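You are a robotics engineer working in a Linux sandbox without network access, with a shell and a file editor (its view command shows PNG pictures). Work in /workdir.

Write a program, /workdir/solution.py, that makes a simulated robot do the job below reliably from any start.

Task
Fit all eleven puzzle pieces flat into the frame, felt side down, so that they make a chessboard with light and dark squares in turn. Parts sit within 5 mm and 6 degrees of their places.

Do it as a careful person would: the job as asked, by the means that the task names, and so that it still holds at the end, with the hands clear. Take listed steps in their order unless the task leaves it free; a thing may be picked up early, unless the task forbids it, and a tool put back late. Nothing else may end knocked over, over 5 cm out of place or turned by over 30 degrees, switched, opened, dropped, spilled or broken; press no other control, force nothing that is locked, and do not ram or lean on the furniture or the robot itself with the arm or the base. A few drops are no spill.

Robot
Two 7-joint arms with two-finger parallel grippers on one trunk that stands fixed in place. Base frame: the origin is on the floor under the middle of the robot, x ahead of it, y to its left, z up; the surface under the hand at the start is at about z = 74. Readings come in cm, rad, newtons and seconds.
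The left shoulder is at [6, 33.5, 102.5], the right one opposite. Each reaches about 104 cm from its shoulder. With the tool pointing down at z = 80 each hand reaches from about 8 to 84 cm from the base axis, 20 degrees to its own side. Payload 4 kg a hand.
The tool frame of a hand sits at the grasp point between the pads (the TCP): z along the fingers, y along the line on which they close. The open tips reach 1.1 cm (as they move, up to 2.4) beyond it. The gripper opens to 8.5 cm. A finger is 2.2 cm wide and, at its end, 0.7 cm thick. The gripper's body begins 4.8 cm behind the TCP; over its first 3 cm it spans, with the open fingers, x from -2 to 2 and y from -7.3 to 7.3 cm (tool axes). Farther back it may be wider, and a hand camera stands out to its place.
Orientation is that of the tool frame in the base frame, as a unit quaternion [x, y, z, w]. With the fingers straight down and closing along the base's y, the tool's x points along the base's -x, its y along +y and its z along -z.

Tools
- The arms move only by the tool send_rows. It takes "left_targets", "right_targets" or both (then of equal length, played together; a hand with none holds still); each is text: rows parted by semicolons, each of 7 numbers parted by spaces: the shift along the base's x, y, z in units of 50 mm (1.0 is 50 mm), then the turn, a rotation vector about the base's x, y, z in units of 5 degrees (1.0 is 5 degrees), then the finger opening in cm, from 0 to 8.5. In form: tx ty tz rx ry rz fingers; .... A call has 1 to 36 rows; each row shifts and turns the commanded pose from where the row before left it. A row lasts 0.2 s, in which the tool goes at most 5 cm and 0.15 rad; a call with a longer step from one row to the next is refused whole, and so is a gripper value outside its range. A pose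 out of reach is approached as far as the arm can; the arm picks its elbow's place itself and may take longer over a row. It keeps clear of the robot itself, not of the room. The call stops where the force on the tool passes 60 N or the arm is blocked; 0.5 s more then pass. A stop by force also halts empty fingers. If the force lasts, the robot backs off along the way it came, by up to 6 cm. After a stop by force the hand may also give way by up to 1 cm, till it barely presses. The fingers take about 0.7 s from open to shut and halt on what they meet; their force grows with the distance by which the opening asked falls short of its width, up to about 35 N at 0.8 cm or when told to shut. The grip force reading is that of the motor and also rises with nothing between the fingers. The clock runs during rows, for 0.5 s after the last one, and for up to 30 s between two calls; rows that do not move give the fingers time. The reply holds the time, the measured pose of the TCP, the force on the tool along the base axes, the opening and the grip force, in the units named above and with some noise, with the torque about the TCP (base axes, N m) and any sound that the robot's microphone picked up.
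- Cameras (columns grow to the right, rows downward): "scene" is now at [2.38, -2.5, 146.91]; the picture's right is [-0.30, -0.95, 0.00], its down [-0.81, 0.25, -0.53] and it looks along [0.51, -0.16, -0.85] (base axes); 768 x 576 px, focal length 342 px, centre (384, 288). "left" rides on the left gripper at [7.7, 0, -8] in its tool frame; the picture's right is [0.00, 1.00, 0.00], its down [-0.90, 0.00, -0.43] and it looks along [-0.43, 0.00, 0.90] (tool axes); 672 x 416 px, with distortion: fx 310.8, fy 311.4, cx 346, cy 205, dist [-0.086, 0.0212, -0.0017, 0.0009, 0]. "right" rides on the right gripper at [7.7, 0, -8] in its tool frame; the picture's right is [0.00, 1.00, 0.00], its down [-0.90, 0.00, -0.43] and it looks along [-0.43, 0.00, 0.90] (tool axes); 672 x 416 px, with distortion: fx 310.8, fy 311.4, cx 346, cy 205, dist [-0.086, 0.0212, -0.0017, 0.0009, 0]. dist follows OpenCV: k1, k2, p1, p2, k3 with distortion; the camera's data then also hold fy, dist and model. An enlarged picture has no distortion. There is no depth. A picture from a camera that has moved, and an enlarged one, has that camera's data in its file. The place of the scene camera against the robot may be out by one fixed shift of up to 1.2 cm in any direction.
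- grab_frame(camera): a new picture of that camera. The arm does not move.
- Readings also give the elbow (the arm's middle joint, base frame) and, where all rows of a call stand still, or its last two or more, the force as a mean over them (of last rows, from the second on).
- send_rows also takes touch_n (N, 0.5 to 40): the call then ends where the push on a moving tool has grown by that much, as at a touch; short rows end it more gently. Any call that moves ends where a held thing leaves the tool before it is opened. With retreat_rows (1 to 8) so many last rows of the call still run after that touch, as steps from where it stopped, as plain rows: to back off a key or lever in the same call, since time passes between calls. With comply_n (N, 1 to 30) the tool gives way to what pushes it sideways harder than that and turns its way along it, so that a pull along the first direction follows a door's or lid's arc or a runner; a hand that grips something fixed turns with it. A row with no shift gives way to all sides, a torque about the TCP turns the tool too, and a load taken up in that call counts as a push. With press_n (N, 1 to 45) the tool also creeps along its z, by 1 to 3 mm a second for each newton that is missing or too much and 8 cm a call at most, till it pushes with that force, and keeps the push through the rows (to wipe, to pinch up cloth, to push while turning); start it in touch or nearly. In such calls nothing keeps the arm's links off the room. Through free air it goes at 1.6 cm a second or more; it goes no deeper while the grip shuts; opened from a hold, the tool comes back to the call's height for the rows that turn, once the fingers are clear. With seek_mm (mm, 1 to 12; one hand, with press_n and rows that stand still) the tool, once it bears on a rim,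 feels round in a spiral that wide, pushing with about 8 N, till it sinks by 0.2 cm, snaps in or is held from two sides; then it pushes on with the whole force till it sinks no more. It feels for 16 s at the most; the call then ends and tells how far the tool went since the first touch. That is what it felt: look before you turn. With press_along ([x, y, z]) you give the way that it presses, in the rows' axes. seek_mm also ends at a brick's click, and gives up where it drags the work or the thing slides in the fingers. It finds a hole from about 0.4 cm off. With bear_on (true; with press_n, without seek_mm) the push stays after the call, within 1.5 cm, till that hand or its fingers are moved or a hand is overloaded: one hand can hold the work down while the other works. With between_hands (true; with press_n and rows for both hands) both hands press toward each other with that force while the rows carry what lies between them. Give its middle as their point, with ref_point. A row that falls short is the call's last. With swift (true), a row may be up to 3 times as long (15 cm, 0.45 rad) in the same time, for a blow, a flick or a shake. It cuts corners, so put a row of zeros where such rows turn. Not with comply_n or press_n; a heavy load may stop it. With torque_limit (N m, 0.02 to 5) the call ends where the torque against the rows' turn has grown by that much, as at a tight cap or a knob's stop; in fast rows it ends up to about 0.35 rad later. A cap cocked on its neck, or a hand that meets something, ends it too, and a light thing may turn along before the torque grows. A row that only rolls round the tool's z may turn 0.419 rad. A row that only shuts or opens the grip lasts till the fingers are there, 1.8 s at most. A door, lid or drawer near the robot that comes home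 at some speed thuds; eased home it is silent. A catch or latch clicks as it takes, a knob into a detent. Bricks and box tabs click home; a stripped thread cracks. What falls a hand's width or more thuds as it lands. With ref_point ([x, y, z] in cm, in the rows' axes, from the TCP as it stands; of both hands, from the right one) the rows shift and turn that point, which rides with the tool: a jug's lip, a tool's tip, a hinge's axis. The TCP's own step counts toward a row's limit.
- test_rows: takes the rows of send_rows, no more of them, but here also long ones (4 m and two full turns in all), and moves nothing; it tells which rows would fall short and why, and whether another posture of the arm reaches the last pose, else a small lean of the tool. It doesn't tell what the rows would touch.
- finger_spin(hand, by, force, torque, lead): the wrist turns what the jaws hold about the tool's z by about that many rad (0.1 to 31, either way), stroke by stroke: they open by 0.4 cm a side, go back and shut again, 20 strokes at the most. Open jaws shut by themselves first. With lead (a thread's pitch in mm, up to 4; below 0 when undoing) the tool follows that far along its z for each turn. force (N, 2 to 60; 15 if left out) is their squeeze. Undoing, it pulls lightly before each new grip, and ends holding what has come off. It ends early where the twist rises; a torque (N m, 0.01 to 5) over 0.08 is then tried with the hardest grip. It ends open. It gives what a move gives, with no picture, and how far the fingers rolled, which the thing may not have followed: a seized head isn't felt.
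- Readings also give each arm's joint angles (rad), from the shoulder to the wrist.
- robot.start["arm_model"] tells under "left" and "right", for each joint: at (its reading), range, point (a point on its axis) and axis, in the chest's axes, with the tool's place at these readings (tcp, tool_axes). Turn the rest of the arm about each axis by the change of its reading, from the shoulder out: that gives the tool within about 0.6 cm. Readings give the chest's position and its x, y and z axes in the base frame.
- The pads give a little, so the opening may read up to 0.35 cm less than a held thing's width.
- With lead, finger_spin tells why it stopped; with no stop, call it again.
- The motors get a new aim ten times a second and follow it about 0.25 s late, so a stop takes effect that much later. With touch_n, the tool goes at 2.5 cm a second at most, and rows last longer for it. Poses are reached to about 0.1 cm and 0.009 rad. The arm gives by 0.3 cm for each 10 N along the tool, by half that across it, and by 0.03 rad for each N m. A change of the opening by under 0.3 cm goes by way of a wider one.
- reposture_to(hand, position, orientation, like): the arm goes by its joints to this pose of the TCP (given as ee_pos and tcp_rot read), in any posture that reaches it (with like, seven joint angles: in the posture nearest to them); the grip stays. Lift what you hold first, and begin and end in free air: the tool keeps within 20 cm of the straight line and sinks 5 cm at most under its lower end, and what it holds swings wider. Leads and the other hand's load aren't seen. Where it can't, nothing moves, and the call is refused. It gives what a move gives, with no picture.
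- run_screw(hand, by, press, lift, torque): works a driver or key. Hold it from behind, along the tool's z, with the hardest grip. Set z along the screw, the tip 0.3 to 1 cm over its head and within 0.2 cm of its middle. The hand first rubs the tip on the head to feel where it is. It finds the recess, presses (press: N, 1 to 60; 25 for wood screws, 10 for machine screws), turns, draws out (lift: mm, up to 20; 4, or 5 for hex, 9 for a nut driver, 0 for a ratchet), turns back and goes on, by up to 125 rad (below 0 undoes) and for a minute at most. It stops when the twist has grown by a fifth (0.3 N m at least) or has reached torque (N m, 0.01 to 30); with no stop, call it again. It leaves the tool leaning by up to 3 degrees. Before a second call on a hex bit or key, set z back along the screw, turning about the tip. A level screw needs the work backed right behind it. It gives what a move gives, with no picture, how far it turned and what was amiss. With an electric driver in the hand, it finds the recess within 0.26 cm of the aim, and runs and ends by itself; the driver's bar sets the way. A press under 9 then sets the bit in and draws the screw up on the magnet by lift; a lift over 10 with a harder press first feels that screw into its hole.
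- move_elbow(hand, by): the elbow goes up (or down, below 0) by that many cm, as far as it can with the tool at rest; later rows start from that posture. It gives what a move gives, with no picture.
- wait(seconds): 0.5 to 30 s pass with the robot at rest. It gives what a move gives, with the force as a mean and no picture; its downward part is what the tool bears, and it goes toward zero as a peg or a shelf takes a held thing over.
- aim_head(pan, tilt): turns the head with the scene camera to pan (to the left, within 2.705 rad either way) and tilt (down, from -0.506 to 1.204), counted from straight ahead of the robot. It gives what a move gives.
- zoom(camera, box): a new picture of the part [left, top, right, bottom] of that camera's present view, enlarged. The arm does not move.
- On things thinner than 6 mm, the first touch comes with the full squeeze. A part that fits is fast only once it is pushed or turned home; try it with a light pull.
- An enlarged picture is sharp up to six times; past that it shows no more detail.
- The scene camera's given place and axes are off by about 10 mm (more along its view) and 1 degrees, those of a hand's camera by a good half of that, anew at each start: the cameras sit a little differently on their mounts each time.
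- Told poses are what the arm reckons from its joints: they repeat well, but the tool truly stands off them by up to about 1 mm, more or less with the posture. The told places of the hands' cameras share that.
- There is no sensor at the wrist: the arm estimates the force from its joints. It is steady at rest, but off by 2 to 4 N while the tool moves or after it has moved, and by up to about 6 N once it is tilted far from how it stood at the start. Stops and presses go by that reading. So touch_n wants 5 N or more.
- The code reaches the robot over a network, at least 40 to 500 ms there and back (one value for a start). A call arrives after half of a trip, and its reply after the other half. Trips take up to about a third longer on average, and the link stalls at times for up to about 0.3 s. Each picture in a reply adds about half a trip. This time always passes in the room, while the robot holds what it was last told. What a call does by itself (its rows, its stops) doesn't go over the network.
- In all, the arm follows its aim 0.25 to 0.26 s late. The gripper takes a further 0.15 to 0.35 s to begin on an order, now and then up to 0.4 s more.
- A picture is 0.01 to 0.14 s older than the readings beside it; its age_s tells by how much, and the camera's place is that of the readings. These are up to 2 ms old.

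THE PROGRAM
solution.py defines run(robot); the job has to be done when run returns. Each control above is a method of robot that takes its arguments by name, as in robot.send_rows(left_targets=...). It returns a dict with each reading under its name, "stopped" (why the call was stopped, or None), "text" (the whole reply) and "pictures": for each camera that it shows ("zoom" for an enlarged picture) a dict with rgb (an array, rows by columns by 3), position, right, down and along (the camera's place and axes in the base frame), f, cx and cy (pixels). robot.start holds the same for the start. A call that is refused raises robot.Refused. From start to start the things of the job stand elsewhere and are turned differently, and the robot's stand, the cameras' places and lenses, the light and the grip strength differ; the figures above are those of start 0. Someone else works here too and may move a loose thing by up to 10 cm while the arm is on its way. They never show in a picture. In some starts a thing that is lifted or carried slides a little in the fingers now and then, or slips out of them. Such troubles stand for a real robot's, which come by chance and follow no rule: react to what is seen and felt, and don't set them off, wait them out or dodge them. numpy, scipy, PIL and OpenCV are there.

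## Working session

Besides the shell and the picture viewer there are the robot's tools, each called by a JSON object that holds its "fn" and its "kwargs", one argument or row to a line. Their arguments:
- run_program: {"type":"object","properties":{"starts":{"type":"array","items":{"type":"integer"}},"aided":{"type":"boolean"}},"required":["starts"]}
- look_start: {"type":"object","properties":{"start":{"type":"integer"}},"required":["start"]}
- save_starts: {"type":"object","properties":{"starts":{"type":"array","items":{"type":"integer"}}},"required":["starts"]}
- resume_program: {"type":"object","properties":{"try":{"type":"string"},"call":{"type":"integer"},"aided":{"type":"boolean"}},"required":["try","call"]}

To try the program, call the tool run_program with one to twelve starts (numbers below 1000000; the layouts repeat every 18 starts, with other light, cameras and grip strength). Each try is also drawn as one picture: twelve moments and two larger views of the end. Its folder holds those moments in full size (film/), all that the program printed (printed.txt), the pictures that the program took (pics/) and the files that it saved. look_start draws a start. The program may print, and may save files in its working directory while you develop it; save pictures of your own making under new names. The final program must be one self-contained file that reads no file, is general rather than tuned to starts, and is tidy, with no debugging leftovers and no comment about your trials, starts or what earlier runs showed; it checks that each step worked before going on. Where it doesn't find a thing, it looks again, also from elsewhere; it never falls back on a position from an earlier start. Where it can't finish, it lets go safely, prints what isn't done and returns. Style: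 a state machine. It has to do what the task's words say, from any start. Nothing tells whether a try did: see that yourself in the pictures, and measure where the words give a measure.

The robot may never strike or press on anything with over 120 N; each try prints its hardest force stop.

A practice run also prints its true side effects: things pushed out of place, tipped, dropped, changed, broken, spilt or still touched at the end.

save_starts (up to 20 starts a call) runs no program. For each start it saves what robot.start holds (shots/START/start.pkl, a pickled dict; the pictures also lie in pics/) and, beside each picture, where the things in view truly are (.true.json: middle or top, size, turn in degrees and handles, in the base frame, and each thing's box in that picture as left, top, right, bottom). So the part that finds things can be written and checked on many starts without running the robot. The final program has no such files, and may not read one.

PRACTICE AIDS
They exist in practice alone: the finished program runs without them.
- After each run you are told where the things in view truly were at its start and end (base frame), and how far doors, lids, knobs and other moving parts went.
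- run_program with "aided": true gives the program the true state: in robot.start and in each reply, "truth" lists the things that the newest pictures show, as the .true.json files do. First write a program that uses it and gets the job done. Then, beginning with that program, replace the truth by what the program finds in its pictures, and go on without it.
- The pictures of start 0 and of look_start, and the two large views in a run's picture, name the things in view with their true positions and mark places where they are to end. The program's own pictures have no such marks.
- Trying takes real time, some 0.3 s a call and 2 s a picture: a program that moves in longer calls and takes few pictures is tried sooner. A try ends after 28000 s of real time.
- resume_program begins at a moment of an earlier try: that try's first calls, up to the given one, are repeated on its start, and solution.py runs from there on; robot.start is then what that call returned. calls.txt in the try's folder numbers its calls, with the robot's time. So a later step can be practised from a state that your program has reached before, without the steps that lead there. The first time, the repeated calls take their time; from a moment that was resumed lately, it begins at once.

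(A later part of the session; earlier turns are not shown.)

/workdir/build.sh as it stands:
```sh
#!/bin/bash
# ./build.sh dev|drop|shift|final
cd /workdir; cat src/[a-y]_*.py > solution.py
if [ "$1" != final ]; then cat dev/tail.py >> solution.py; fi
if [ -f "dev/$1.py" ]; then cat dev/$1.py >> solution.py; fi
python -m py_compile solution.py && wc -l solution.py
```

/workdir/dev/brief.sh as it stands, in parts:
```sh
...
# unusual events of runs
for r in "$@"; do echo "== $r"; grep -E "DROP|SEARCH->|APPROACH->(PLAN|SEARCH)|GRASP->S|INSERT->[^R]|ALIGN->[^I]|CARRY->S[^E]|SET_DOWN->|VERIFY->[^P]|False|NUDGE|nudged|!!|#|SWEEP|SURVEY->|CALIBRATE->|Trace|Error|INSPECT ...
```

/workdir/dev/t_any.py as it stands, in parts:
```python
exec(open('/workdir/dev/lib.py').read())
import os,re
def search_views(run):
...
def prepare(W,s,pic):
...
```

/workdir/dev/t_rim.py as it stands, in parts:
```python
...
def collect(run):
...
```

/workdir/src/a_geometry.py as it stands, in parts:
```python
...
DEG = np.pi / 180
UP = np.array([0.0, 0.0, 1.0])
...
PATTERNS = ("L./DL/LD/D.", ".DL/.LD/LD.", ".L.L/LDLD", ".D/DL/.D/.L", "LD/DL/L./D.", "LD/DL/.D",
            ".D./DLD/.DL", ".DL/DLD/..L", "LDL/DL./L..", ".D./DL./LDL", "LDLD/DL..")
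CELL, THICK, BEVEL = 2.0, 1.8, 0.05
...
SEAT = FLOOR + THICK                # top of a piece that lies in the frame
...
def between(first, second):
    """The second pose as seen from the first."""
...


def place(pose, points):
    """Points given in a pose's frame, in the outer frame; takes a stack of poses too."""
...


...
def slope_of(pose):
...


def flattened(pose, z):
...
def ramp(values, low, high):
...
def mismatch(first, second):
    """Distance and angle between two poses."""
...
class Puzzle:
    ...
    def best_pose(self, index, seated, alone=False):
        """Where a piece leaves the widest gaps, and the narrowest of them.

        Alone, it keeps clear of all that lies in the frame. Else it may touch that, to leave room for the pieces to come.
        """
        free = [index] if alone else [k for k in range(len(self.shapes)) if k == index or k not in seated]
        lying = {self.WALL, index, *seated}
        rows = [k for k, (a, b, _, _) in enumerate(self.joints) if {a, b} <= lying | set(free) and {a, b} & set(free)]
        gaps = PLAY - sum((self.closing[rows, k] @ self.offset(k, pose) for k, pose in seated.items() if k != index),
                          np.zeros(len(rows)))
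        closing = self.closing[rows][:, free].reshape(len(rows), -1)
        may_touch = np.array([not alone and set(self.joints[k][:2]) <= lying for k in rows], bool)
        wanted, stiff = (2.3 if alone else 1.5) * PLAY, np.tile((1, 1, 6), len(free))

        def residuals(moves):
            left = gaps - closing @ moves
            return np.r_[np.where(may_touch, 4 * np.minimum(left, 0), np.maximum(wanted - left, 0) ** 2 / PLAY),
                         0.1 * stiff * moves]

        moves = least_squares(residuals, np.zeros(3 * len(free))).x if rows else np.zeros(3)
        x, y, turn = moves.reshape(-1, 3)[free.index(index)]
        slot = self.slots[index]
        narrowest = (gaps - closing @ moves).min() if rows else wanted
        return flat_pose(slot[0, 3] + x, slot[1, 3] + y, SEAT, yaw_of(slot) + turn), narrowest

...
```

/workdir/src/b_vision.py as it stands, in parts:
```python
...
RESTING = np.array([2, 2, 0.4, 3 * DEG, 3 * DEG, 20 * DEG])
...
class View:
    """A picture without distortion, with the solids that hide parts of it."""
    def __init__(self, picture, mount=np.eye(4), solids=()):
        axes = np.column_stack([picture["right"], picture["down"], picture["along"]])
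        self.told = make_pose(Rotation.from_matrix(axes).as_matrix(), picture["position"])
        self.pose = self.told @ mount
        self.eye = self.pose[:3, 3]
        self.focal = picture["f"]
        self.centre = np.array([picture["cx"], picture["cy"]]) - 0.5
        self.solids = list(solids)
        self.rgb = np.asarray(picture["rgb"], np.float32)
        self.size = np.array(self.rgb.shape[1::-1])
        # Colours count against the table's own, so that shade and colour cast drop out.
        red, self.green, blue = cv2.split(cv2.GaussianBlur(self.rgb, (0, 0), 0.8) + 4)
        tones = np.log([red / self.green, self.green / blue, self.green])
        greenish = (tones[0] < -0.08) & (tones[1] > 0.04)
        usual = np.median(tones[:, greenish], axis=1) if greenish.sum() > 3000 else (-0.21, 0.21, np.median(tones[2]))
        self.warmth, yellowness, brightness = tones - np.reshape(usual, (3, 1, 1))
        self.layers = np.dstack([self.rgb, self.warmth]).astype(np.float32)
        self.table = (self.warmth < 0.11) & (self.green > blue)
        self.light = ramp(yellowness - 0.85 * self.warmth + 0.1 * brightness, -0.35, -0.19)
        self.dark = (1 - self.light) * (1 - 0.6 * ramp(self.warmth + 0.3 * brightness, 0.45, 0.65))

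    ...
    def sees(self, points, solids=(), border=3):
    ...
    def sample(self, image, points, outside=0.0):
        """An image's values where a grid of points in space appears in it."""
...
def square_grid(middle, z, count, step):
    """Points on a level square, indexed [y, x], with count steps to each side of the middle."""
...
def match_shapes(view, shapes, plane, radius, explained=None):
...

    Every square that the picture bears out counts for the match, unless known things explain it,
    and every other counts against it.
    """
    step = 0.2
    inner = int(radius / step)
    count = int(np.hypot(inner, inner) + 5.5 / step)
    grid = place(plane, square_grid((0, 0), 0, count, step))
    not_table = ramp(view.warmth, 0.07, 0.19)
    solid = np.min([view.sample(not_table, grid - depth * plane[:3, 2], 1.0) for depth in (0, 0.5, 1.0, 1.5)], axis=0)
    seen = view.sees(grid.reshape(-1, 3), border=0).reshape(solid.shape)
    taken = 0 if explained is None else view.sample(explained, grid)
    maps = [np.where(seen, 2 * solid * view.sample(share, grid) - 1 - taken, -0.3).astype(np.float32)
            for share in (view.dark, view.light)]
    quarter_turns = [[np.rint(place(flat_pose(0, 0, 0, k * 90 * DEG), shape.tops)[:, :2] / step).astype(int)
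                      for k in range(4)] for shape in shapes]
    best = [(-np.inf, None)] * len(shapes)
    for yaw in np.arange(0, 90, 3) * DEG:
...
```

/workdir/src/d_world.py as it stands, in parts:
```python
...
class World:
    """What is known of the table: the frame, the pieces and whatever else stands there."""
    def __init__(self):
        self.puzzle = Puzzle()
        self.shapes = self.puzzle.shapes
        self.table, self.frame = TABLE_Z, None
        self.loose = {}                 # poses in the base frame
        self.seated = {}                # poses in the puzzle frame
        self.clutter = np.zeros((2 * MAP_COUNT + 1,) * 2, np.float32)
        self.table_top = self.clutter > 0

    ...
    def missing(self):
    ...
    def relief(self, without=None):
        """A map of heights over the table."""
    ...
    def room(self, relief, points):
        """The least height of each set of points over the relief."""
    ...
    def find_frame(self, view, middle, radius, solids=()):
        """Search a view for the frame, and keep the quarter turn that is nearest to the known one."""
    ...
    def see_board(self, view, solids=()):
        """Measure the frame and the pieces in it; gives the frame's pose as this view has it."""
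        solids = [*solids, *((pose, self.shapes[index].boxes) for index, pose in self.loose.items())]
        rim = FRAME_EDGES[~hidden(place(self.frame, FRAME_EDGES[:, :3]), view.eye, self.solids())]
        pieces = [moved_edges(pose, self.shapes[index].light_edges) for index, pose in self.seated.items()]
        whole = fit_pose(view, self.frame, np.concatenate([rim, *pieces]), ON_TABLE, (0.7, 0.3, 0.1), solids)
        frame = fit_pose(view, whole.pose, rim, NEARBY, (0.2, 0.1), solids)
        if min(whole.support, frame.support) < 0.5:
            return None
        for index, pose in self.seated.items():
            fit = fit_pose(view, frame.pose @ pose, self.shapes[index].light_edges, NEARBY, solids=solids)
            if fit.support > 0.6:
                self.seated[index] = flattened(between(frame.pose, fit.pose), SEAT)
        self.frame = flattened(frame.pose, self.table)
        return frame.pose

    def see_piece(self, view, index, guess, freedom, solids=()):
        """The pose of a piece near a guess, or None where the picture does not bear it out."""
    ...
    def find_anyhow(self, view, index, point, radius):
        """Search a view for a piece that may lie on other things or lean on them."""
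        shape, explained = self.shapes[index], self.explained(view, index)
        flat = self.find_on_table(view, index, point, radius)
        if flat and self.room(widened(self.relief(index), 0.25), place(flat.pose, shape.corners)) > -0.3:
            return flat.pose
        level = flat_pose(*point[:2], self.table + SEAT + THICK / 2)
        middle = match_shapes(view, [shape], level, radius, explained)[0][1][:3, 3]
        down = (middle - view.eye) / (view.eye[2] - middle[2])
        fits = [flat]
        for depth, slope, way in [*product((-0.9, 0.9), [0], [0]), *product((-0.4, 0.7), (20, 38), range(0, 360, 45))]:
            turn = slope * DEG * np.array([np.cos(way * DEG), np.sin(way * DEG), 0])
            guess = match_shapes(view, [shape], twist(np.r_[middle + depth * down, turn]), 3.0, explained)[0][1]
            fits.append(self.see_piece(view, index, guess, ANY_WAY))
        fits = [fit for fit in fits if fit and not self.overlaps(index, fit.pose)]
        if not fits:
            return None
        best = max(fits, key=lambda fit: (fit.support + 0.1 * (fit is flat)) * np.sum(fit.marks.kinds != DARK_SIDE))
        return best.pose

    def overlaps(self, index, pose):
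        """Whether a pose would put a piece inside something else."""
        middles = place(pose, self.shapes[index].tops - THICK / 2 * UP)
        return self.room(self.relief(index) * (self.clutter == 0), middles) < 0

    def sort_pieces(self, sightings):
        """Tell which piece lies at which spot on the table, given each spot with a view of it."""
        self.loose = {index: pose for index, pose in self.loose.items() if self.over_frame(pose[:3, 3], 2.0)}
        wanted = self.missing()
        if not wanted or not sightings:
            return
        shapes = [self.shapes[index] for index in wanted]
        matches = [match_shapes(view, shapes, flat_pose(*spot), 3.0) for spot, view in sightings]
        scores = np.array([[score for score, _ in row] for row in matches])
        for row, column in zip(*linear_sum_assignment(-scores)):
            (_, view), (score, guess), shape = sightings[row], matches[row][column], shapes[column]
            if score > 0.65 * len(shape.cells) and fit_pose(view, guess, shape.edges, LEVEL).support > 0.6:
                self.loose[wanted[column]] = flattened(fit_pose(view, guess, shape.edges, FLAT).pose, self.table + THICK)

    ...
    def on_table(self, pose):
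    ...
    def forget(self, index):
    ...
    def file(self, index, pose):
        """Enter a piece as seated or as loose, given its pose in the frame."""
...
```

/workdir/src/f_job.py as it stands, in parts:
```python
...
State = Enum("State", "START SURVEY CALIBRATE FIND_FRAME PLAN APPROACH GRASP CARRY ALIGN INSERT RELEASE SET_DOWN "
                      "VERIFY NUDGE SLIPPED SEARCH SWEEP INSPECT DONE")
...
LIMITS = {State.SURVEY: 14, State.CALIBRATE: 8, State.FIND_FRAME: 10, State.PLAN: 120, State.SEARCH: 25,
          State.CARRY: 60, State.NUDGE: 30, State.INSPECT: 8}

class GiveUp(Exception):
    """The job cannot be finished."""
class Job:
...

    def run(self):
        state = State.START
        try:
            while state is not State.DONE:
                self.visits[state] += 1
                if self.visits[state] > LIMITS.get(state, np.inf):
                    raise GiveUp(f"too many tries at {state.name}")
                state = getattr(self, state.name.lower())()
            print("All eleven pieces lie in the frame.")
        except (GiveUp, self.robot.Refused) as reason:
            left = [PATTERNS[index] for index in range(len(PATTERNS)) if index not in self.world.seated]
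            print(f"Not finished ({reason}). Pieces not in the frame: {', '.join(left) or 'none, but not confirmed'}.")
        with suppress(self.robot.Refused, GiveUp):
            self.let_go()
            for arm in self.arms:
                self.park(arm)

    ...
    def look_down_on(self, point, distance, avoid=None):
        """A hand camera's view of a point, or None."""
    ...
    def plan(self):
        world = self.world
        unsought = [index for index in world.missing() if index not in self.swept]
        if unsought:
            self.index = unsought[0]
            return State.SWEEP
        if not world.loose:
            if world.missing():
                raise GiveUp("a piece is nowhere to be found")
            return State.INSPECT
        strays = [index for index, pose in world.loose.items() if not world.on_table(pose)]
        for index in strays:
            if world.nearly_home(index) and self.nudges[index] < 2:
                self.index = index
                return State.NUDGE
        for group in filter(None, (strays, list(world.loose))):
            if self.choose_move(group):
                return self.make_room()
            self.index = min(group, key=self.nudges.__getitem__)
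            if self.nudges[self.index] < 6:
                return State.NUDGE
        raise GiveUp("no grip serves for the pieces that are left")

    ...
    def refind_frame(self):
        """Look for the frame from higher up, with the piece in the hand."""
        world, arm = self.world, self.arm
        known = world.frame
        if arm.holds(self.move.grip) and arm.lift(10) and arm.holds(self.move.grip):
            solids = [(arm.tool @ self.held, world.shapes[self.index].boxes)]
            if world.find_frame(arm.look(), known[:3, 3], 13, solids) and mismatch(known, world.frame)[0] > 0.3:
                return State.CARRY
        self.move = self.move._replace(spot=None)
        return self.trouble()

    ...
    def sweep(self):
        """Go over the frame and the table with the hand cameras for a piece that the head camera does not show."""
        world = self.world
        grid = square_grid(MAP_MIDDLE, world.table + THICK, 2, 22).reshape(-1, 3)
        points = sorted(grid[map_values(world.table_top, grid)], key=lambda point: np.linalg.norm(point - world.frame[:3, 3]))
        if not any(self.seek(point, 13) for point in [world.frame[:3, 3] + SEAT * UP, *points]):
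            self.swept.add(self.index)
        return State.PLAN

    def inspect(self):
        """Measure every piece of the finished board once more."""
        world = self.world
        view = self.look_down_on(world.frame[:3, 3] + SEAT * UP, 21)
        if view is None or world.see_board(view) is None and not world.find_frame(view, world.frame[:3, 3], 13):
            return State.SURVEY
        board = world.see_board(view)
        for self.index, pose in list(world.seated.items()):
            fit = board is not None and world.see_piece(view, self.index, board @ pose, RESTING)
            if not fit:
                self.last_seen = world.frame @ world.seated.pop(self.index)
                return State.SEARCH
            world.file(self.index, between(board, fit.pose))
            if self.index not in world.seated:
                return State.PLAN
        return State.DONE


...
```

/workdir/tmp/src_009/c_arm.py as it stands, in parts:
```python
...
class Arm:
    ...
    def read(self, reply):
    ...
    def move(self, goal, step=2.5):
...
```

View /workdir/tmp/a.png

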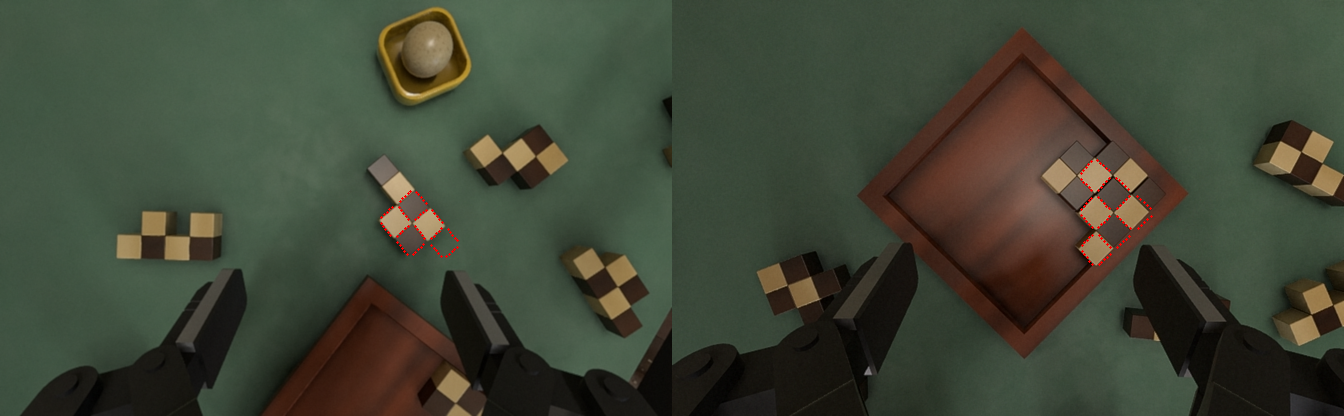

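```bash
cd /workdir && python - <<'EOF'
def sub(p,pairs):
    s=open(p).read()
    for a,b in pairs:
        if isinstance(a,tuple): a=s[s.index(a[0]):s.index(a[1],s.index(a[0]))]
        assert s.count(a)==1,(p,a,s.count(a)); s=s.replace(a,b)
    open(p,'w').write(s)
sub('src/a_geometry.py',[(".reshape(len(rows), -1)",".reshape(len(rows), 3 * len(free))")])
sub('src/b_vision.py',[("        self.table = (self.warmth < 0.11)","        self.not_table = ramp(self.warmth, 0.07, 0.19)\n        self.table = (self.warmth < 0.11)"),
 ("    not_table = ramp(view.warmth, 0.07, 0.19)\n    solid = np.min([view.sample(not_table,","    solid = np.min([view.sample(view.not_table,")])
sub('src/d_world.py',[
("        self.clutter = np.zeros((2 *","        self.in_doubt = False           # a picture has gone against what is known of the board\n        self.clutter = np.zeros((2 *"),
('''        if min(whole.support, frame.support) < 0.5:
            return None
''','''        if min(whole.support, frame.support) < 0.5:
            self.in_doubt = True
            return None
'''),
('''                self.seated[index] = flattened(between(frame.pose, fit.pose), SEAT)
''','''                self.seated[index] = flattened(between(frame.pose, fit.pose), SEAT)
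            elif view.sees(place(frame.pose @ pose, self.shapes[index].tops), solids).all():
                self.in_doubt = True
'''),
("        fits = [fit for fit in fits if fit and not self.overlaps(index, fit.pose)]\n","        fits = [fit for fit in fits if fit and self.believable(view, index, fit.pose, explained)]\n"),
(("    def overlaps(","    def sort_pieces("),'''    def believable(self, view, index, pose, explained):
        """Whether a pose shows each square in its colour, is more than known pieces, and lies inside nothing."""
        shape = self.shapes[index]
        shown = view.sees(place(pose, shape.tops))
        patches = place(pose, shape.tops[:, None] + square_grid((0, 0), 0, 2, 0.35).reshape(-1, 3))
        light, dark, known = (view.sample(image * view.not_table, patches).mean(1) for image in (view.light, view.dark, explained))
        inside = self.room(self.relief(index) * (self.clutter == 0), place(pose, shape.tops - THICK / 2 * UP)) < 0
        return shown.sum() >= 4 and np.where(shape.light, light, dark)[shown].min() > 0.45 and known[shown].mean() < 0.8 and not inside

'''),
])
sub('src/f_job.py',[
("State.CARRY: 60, State.NUDGE: 30, State.INSPECT: 8}","State.CARRY: 60, State.NUDGE: 30, State.INSPECT: 20}"),
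(('''        unsought = [index for index in world.missing()''',"        for index in strays:"),'''        for index in world.missing():
            if (index, bool(world.loose)) not in self.swept:       # once at first, and once when all else is done
                self.index = index
                return State.SWEEP
        if world.missing() and not world.loose:
            raise GiveUp("a piece is nowhere to be found")
        strays = [index for index, pose in world.loose.items() if not world.on_table(pose)]
        if not world.loose or world.in_doubt and not strays:
            return State.INSPECT
'''),
("            self.swept.add(self.index)","            self.swept.add((self.index, bool(world.loose)))"),
("        self.move = self.move._replace(spot=None)\n",""),
(('''        """Measure every piece of the finished board once more."""''',"\n\ndef run("),'''        """Measure the frame and every piece in it anew."""
        world, known = self.world, self.world.frame
        view = self.look_down_on(known[:3, 3] + SEAT * UP, 21)
        if view is None:
            return State.SURVEY
        board = world.see_board(view)
        if board is None:
            if not world.find_frame(view, known[:3, 3], 13):
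                return State.SURVEY
            if mismatch(known, world.frame)[0] > 0.5 or mismatch(known, world.frame)[1] > 3 * DEG:
                return State.INSPECT
            board = world.frame
        for index, pose in list(world.seated.items()):
            fit = world.see_piece(view, index, board @ pose, RESTING)
            world.forget(index)
            if fit:
                world.file(index, between(board, fit.pose))
        world.in_doubt = False
        return State.DONE if len(world.seated) == len(PATTERNS) else State.PLAN
'''),
])
EOF
cat > tmp/r9.py <<'EOF'
exec(open('/workdir/dev/t_any.py').read()); exec(open('/workdir/dev/t_rim.py').read().split("def test")[0].split("import os")[1])
W=World(); print(W.puzzle.best_pose(5,{10:W.puzzle.slots[10]},True)[1],W.puzzle.best_pose(5,{})[1])
o=[]
for run in ('008_start0','009_start19','009_start21','010_start28','010_start34','011_start1','011_start16'):
    for s,pic,l in search_views(run):
        if run=='011_start16' and s['n']>180: continue
        v,point=prepare(W,s,pic); i=s['index']; p=W.find_anyhow(v,i,point,12)
        o.append('%s/%d:%s'%(run[:3]+run[9:],s['n'],p is not None and '%.0f'%(slope_of(p)/DEG)))
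print(*o)
for run in sorted(os.path.basename(r) for r in glob.glob('/workdir/runs/009*')+glob.glob('/workdir/runs/010*')):
    bad=[]
    for s,pic in collect(run):
        v=View(pic,s['mount'],s['solids']); W.table,W.frame,W.loose,W.seated=s['table'],s['frame'],dict(s['loose']),dict(s['seated']); W.in_doubt=False
        piece=s['tool']@s['held'] if s['held'] is not None else s['last_seen']
        W.see_board(v,[(piece,W.shapes[s['index']].boxes)])
        if W.in_doubt: bad.append(s['n'])
    print(run,bad,end='; ')
EOF
python tmp/r9.py
```

```text
0.22999999999999998 0.1
0080/86:1 0080/136:31 0080/184:4 0080/215:6 0080/263:4 0080/294:15 0080/341:14 0080/394:17 0080/444:8 0080/489:55 0080/541:24 00919/217:0 00921/308:17 00921/460:10 01028/140:4 01028/307:0 01028/350:0 01034/109:0 01034/193:3 01034/330:8 0111/114:0 0111/133:11 0111/165:False 0111/168:False 0111/171:False 0111/174:False 0111/177:False 01116/150:False 01116/171:False 01116/177:False
009_start19 []; 009_start21 []; 009_start22 []; 009_start23 []; 009_start25 []; 009_start26 []; 010_start28 []; 010_start29 []; 010_start30 []; 010_start31 []; 010_start32 []; 010_start33 []; 010_start34 []; 010_start35 []; 
```

```bash
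cd /workdir && grep -c "in_doubt" src/d_world.py src/f_job.py && grep -n "def believable" src/d_world.py && ./build.sh shift && ls runs | tail -4
```

```text
src/d_world.py:3
src/f_job.py:2
175:    def believable(self, view, index, pose, explained):
1842 solution.py
010_start34
010_start35
011_start1
011_start16
```

{"fn": "run_program", "kwargs": {
  "starts": [1,16],
  "aided": true
}}

```text
start 1: the program ran to its end; ended at 891 s after 546 calls; force stops 0; side effects: none; picture: runs/012_start1/film.png
truly, at the start (base frame, cm): puzzle frame middle [42.0, -15.4, 74.8], turned -97.0 degrees; puzzle piece middle [31.8, -36.2, 74.9], turned -116.0 degrees; puzzle piece middle [44.6, -41.6, 74.9], turned 159.0 degrees; puzzle piece middle [66.7, -20.7, 74.9], turned -151.0 degrees; puzzle piece middle [43.9, 12.9, 74.9], turned -103.0 degrees; puzzle piece middle [51.4, -32.7, 74.9], turned 70.0 degrees; puzzle piece middle [52.9, 24.9, 74.9], turned -139.0 degrees; puzzle piece middle [32.1, 22.7, 74.9], turned -120.0 degrees; puzzle piece middle [32.2, -52.4, 74.9], turned 147.0 degrees; puzzle piece middle [55.1, 11.6, 74.9], turned 175.0 degrees; puzzle piece middle [62.4, -6.3, 74.9], turned 53.0 degrees; puzzle piece middle [33.0, 6.1, 74.9], turned -89.0 degrees; trackball ball middle [55.8, -44.7, 76.5], turned 141.0 degrees; small dish middle [55.8, -44.7, 75.1], turned -127.0 degrees
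truly, at the end (base frame, cm): puzzle frame middle [42.0, -15.4, 74.8], turned -97.0 degrees; puzzle piece middle [48.6, -12.2, 75.7], turned 173.0 degrees; puzzle piece middle [45.8, -10.9, 75.7], turned 173.0 degrees; puzzle piece middle [40.8, -9.2, 75.7], turned 173.0 degrees; puzzle piece middle [36.6, -10.6, 75.7], turned 173.0 degrees; puzzle piece middle [38.3, -12.9, 75.7], turned 173.0 degrees; puzzle piece middle [42.1, -14.4, 75.7], turned 172.0 degrees; puzzle piece middle [46.9, -17.1, 75.7], turned 173.0 degrees; puzzle piece middle [36.7, -17.7, 75.7], turned 173.0 degrees; puzzle piece middle [46.4, -21.1, 75.7], turned 173.0 degrees; puzzle piece middle [42.4, -20.6, 75.7], turned 174.0 degrees; puzzle piece middle [37.3, -21.0, 75.7], turned 173.0 degrees; trackball ball middle [55.8, -44.7, 76.5], turned 141.0 degrees; new gear middle [44.7, -66.0, 76.0], turned -90.0 degrees; small dish middle [55.8, -44.7, 75.1], turned -127.0 degrees; gear cover middle [34.7, -70.0, 75.3], turned -90.0 degrees
1 of 11 pieces lie in their places.
2 of 11 pieces lie in their places.
3 of 11 pieces lie in their places.
4 of 11 pieces lie in their places.
5 of 11 pieces lie in their places.
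6 of 11 pieces lie in their places.
7 of 11 pieces lie in their places.
8 of 11 pieces lie in their places.
9 of 11 pieces lie in their places.
10 of 11 pieces lie in their places.
11 of 11 pieces lie in their places.
All eleven pieces lie in the frame.

start 16: the program ran to its end; ended at 866 s after 615 calls; force stops 0; side effects: none; picture: runs/012_start16/film.png
truly, at the start (base frame, cm): puzzle frame middle [59.5, -7.0, 74.8], turned 106.0 degrees; puzzle piece middle [78.4, -24.7, 74.9], turned 52.0 degrees; puzzle piece middle [53.4, -48.9, 74.9], turned -120.0 degrees; puzzle piece middle [39.0, -24.8, 74.9], turned -96.0 degrees; puzzle piece middle [41.8, 13.4, 74.9], turned -14.0 degrees; puzzle piece middle [49.7, -29.6, 74.9], turned -57.0 degrees; puzzle piece middle [52.0, 16.3, 74.9], turned -28.0 degrees; puzzle piece middle [61.4, 12.5, 74.9], turned 81.0 degrees; puzzle piece middle [37.5, -41.1, 74.9], turned 38.0 degrees; puzzle piece middle [70.6, 24.8, 74.9], turned -78.0 degrees; puzzle piece middle [36.3, -0.5, 74.9], turned -178.0 degrees; puzzle piece middle [37.8, -13.5, 74.9], turned 52.0 degrees; trackball ball middle [64.5, -42.5, 76.5], turned 155.0 degrees; small dish middle [64.5, -42.5, 75.1], turned -113.0 degrees
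truly, at the end (base frame, cm): puzzle frame middle [59.5, -7.0, 74.8], turned 106.0 degrees; puzzle piece middle [54.8, -12.5, 75.7], turned 16.0 degrees; puzzle piece middle [58.0, -12.6, 75.7], turned 17.0 degrees; puzzle piece middle [65.0, -17.9, 76.0], turned 13.0 degrees; puzzle piece middle [66.4, -9.0, 75.7], turned 16.0 degrees; puzzle piece middle [63.9, -7.7, 75.7], turned 16.0 degrees; puzzle piece middle [59.8, -7.9, 75.7], turned 16.0 degrees; puzzle piece middle [54.4, -7.4, 75.7], turned 16.0 degrees; puzzle piece middle [63.5, -2.5, 75.7], turned 16.0 degrees; puzzle piece middle [53.2, -3.5, 75.7], turned 17.0 degrees; puzzle piece middle [57.1, -2.4, 75.7], turned 17.0 degrees; puzzle piece middle [61.7, 0.0, 75.7], turned 16.0 degrees; new gear middle [49.7, -61.0, 76.0], turned -90.0 degrees; gear cover middle [39.7, -65.0, 75.3], turned -90.0 degrees; gear holder middle [49.7, -65.0, 75.0], turned -90.0 degrees; output gear middle [49.7, -69.0, 76.9], turned -90.0 degrees
1 of 11 pieces lie in their places.
2 of 11 pieces lie in their places.
3 of 11 pieces lie in their places.
4 of 11 pieces lie in their places.
5 of 11 pieces lie in their places.
6 of 11 pieces lie in their places.
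7 of 11 pieces lie in their places.
8 of 11 pieces lie in their places.
9 of 11 pieces lie in their places.
10 of 11 pieces lie in their places.
Not finished (a piece is nowhere to be found). Pieces not in the frame: .L.L/LDLD.
```

```bash
cd /workdir; sed -n '/CORRUPT (.frame., 7/,$p' runs/012_start16/dev_log.txt | sed -E 's/ q \[.*//; s/stopped in row.*//; s/calls //; s/ t[0-9]+ r[0-9]+//' | grep -vE "best|RELEASE->" | cut -c1-170 | head -34; grep -B4 "CORRUPT (.frame., 7" runs/012_start16/dev_log.txt | cut -c1-150
```

```text
!! CORRUPT ('frame', 7, (0.3, -3.9, 0))
CARRY->ALIGN 360-361 
   both 362 False inhand [ 0.11 -0.06 -0.07 -0.05 -0.3  -0.56] board (59.48 -6.86 74.17 y15.6 s0.1)
ALIGN->CARRY 362-364 
CARRY->CARRY 365-364 
   # 366 send_rows z79.23 F [-2.6, 2.2, 1.6] g 3.98 
CARRY->SEARCH 365-368 
SEARCH->SURVEY 369-374 
SURVEY->PLAN 375-382 frame (59.58 -7.03 74.02 y16.3 s0.0) missing [2]
PLAN->SWEEP 383-382 
SWEEP->PLAN 383-446 
PLAN->INSPECT 447-446 
   file 0 [-0.08 +0.02 +0.3d z+0.02 s0.5] True
   file 1 [+0.07 +0.01 +0.2d z+0.06 s0.4] True
   file 8 [-0.09 +0.07 +0.5d z-0.03 s0.1] True
   file 10 [+0.05 +0.11 -0.2d z-0.03 s0.6] True
   file 9 [-0.02 +0.03 +0.6d z+0.01 s0.2] True
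   file 7 [+0.05 +0.15 -0.0d z+0.02 s0.2] True
   file 3 [+0.06 +0.18 +0.0d z-0.00 s0.3] True
INSPECT->PLAN 447-449 0:-0.08,+0.02,+0.3 1:+0.07,+0.01,+0.2 8:-0.09,+0.07,+0.5 10:+0.05,+0.11,-0.2 9:-0.02,+0.03,+0.6 7:+0.05,+0.15,-0.0 3:+0.06,+0.18,+0.0 
PLAN->APPROACH 450-449 piece 5 left w3.9 lean0 depth1.35 drop0.00 spot False at (51.98 16.27 75.82 y-28.0 s0.0)
APPROACH->GRASP 450-455 (52.08 16.23 75.82 y-27.7 s0.0) truth [52.0, 16.3, 74.9] y-28.0 t0
GRASP->CARRY 456-463 width 3.94
CARRY->ALIGN 464-465 
   both 466 [-0.12 +0.09 -0.3d z+2.81 s0.3] inhand [ 0.06  0.01 -0.01 -0.   -0.    0.34] board (59.56 -6.99 73.96 y16.3 s0.2)
   both 470 [+0.18 -0.00 -0.8d z+2.04 s0.3] inhand [ 0.09  0.01 -0.    0.06  0.03  0.24] board (59.57 -7.00 73.94 y16.3 s0.2)
ALIGN->INSERT 466-473 
   both 475 [+0.10 +0.03 -0.7d z+0.02 s0.4] inhand [ 0.07  0.02 -0.02 -0.26 -0.07  0.29] board (59.56 -6.99 73.95 y16.3 s0.3)
INSERT->RELEASE 474-477 
   file 5 [+0.02 -0.06 -0.4d z+0.18 s0.8] True
VERIFY->PLAN 480-480 0:-0.07,+0.03,+0.2 1:+0.01,+0.01,+0.6 8:-0.09,+0.07,+0.5 10:+0.06,+0.11,-0.0 9:+0.01,+0.06,+0.7 7:+0.05,+0.15,-0.0 3:+0.08,+0.19,+0.1 5:+0.02,-0.06,-
PLAN->APPROACH 481-480 piece 4 right w3.9 lean0 depth0.78 drop0.90 spot False at (49.71 -29.63 75.82 y-56.6 s0.0)
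APPROACH->GRASP 481-486 (49.68 -29.63 75.82 y-57.0 s0.0) truth [49.7, -29.6, 74.9] y-57.0 t0
GRASP->CARRY 487-494 width 3.94
   best alone [0.05 0.04 0.6 ] gap 0.069
PLAN->APPROACH calls 348-347 t474 r1037 piece 2 left w3.9 lean18 depth0.78 drop0.00 spot False at (39.04 -24.84 75.82 y-95.5 s0.0)
APPROACH->GRASP calls 348-353 t484 r1058 (39.11 -24.84 75.82 y-95.4 s0.0) truth [39.0, -24.8, 74.9] y-96.0 t0 q [ 0.61  0.99 -0.69  1.28  0.52  0.79  
GRASP->CARRY calls 354-359 t493 r1077 width 3.98
!! CORRUPT ('frame', 7, (0.3, -3.9, 0))
```

```bash
cd /workdir; ls; wc -l src/*; cat build.sh
```

```text
__pycache__
build.sh
dev
pics
runs
shots
solution.py
src
start0
tmp
  342 src/a_geometry.py
  274 src/b_vision.py
  136 src/c_arm.py
  227 src/d_world.py
  235 src/e_plan.py
  514 src/f_job.py
 1728 total
#!/bin/bash
# ./build.sh dev|drop|shift|final
cd /workdir; cat src/[a-y]_*.py > solution.py
if [ "$1" != final ]; then cat dev/tail.py >> solution.py; fi
if [ -f "dev/$1.py" ]; then cat dev/$1.py >> solution.py; fi
python -m py_compile solution.py && wc -l solution.py
```

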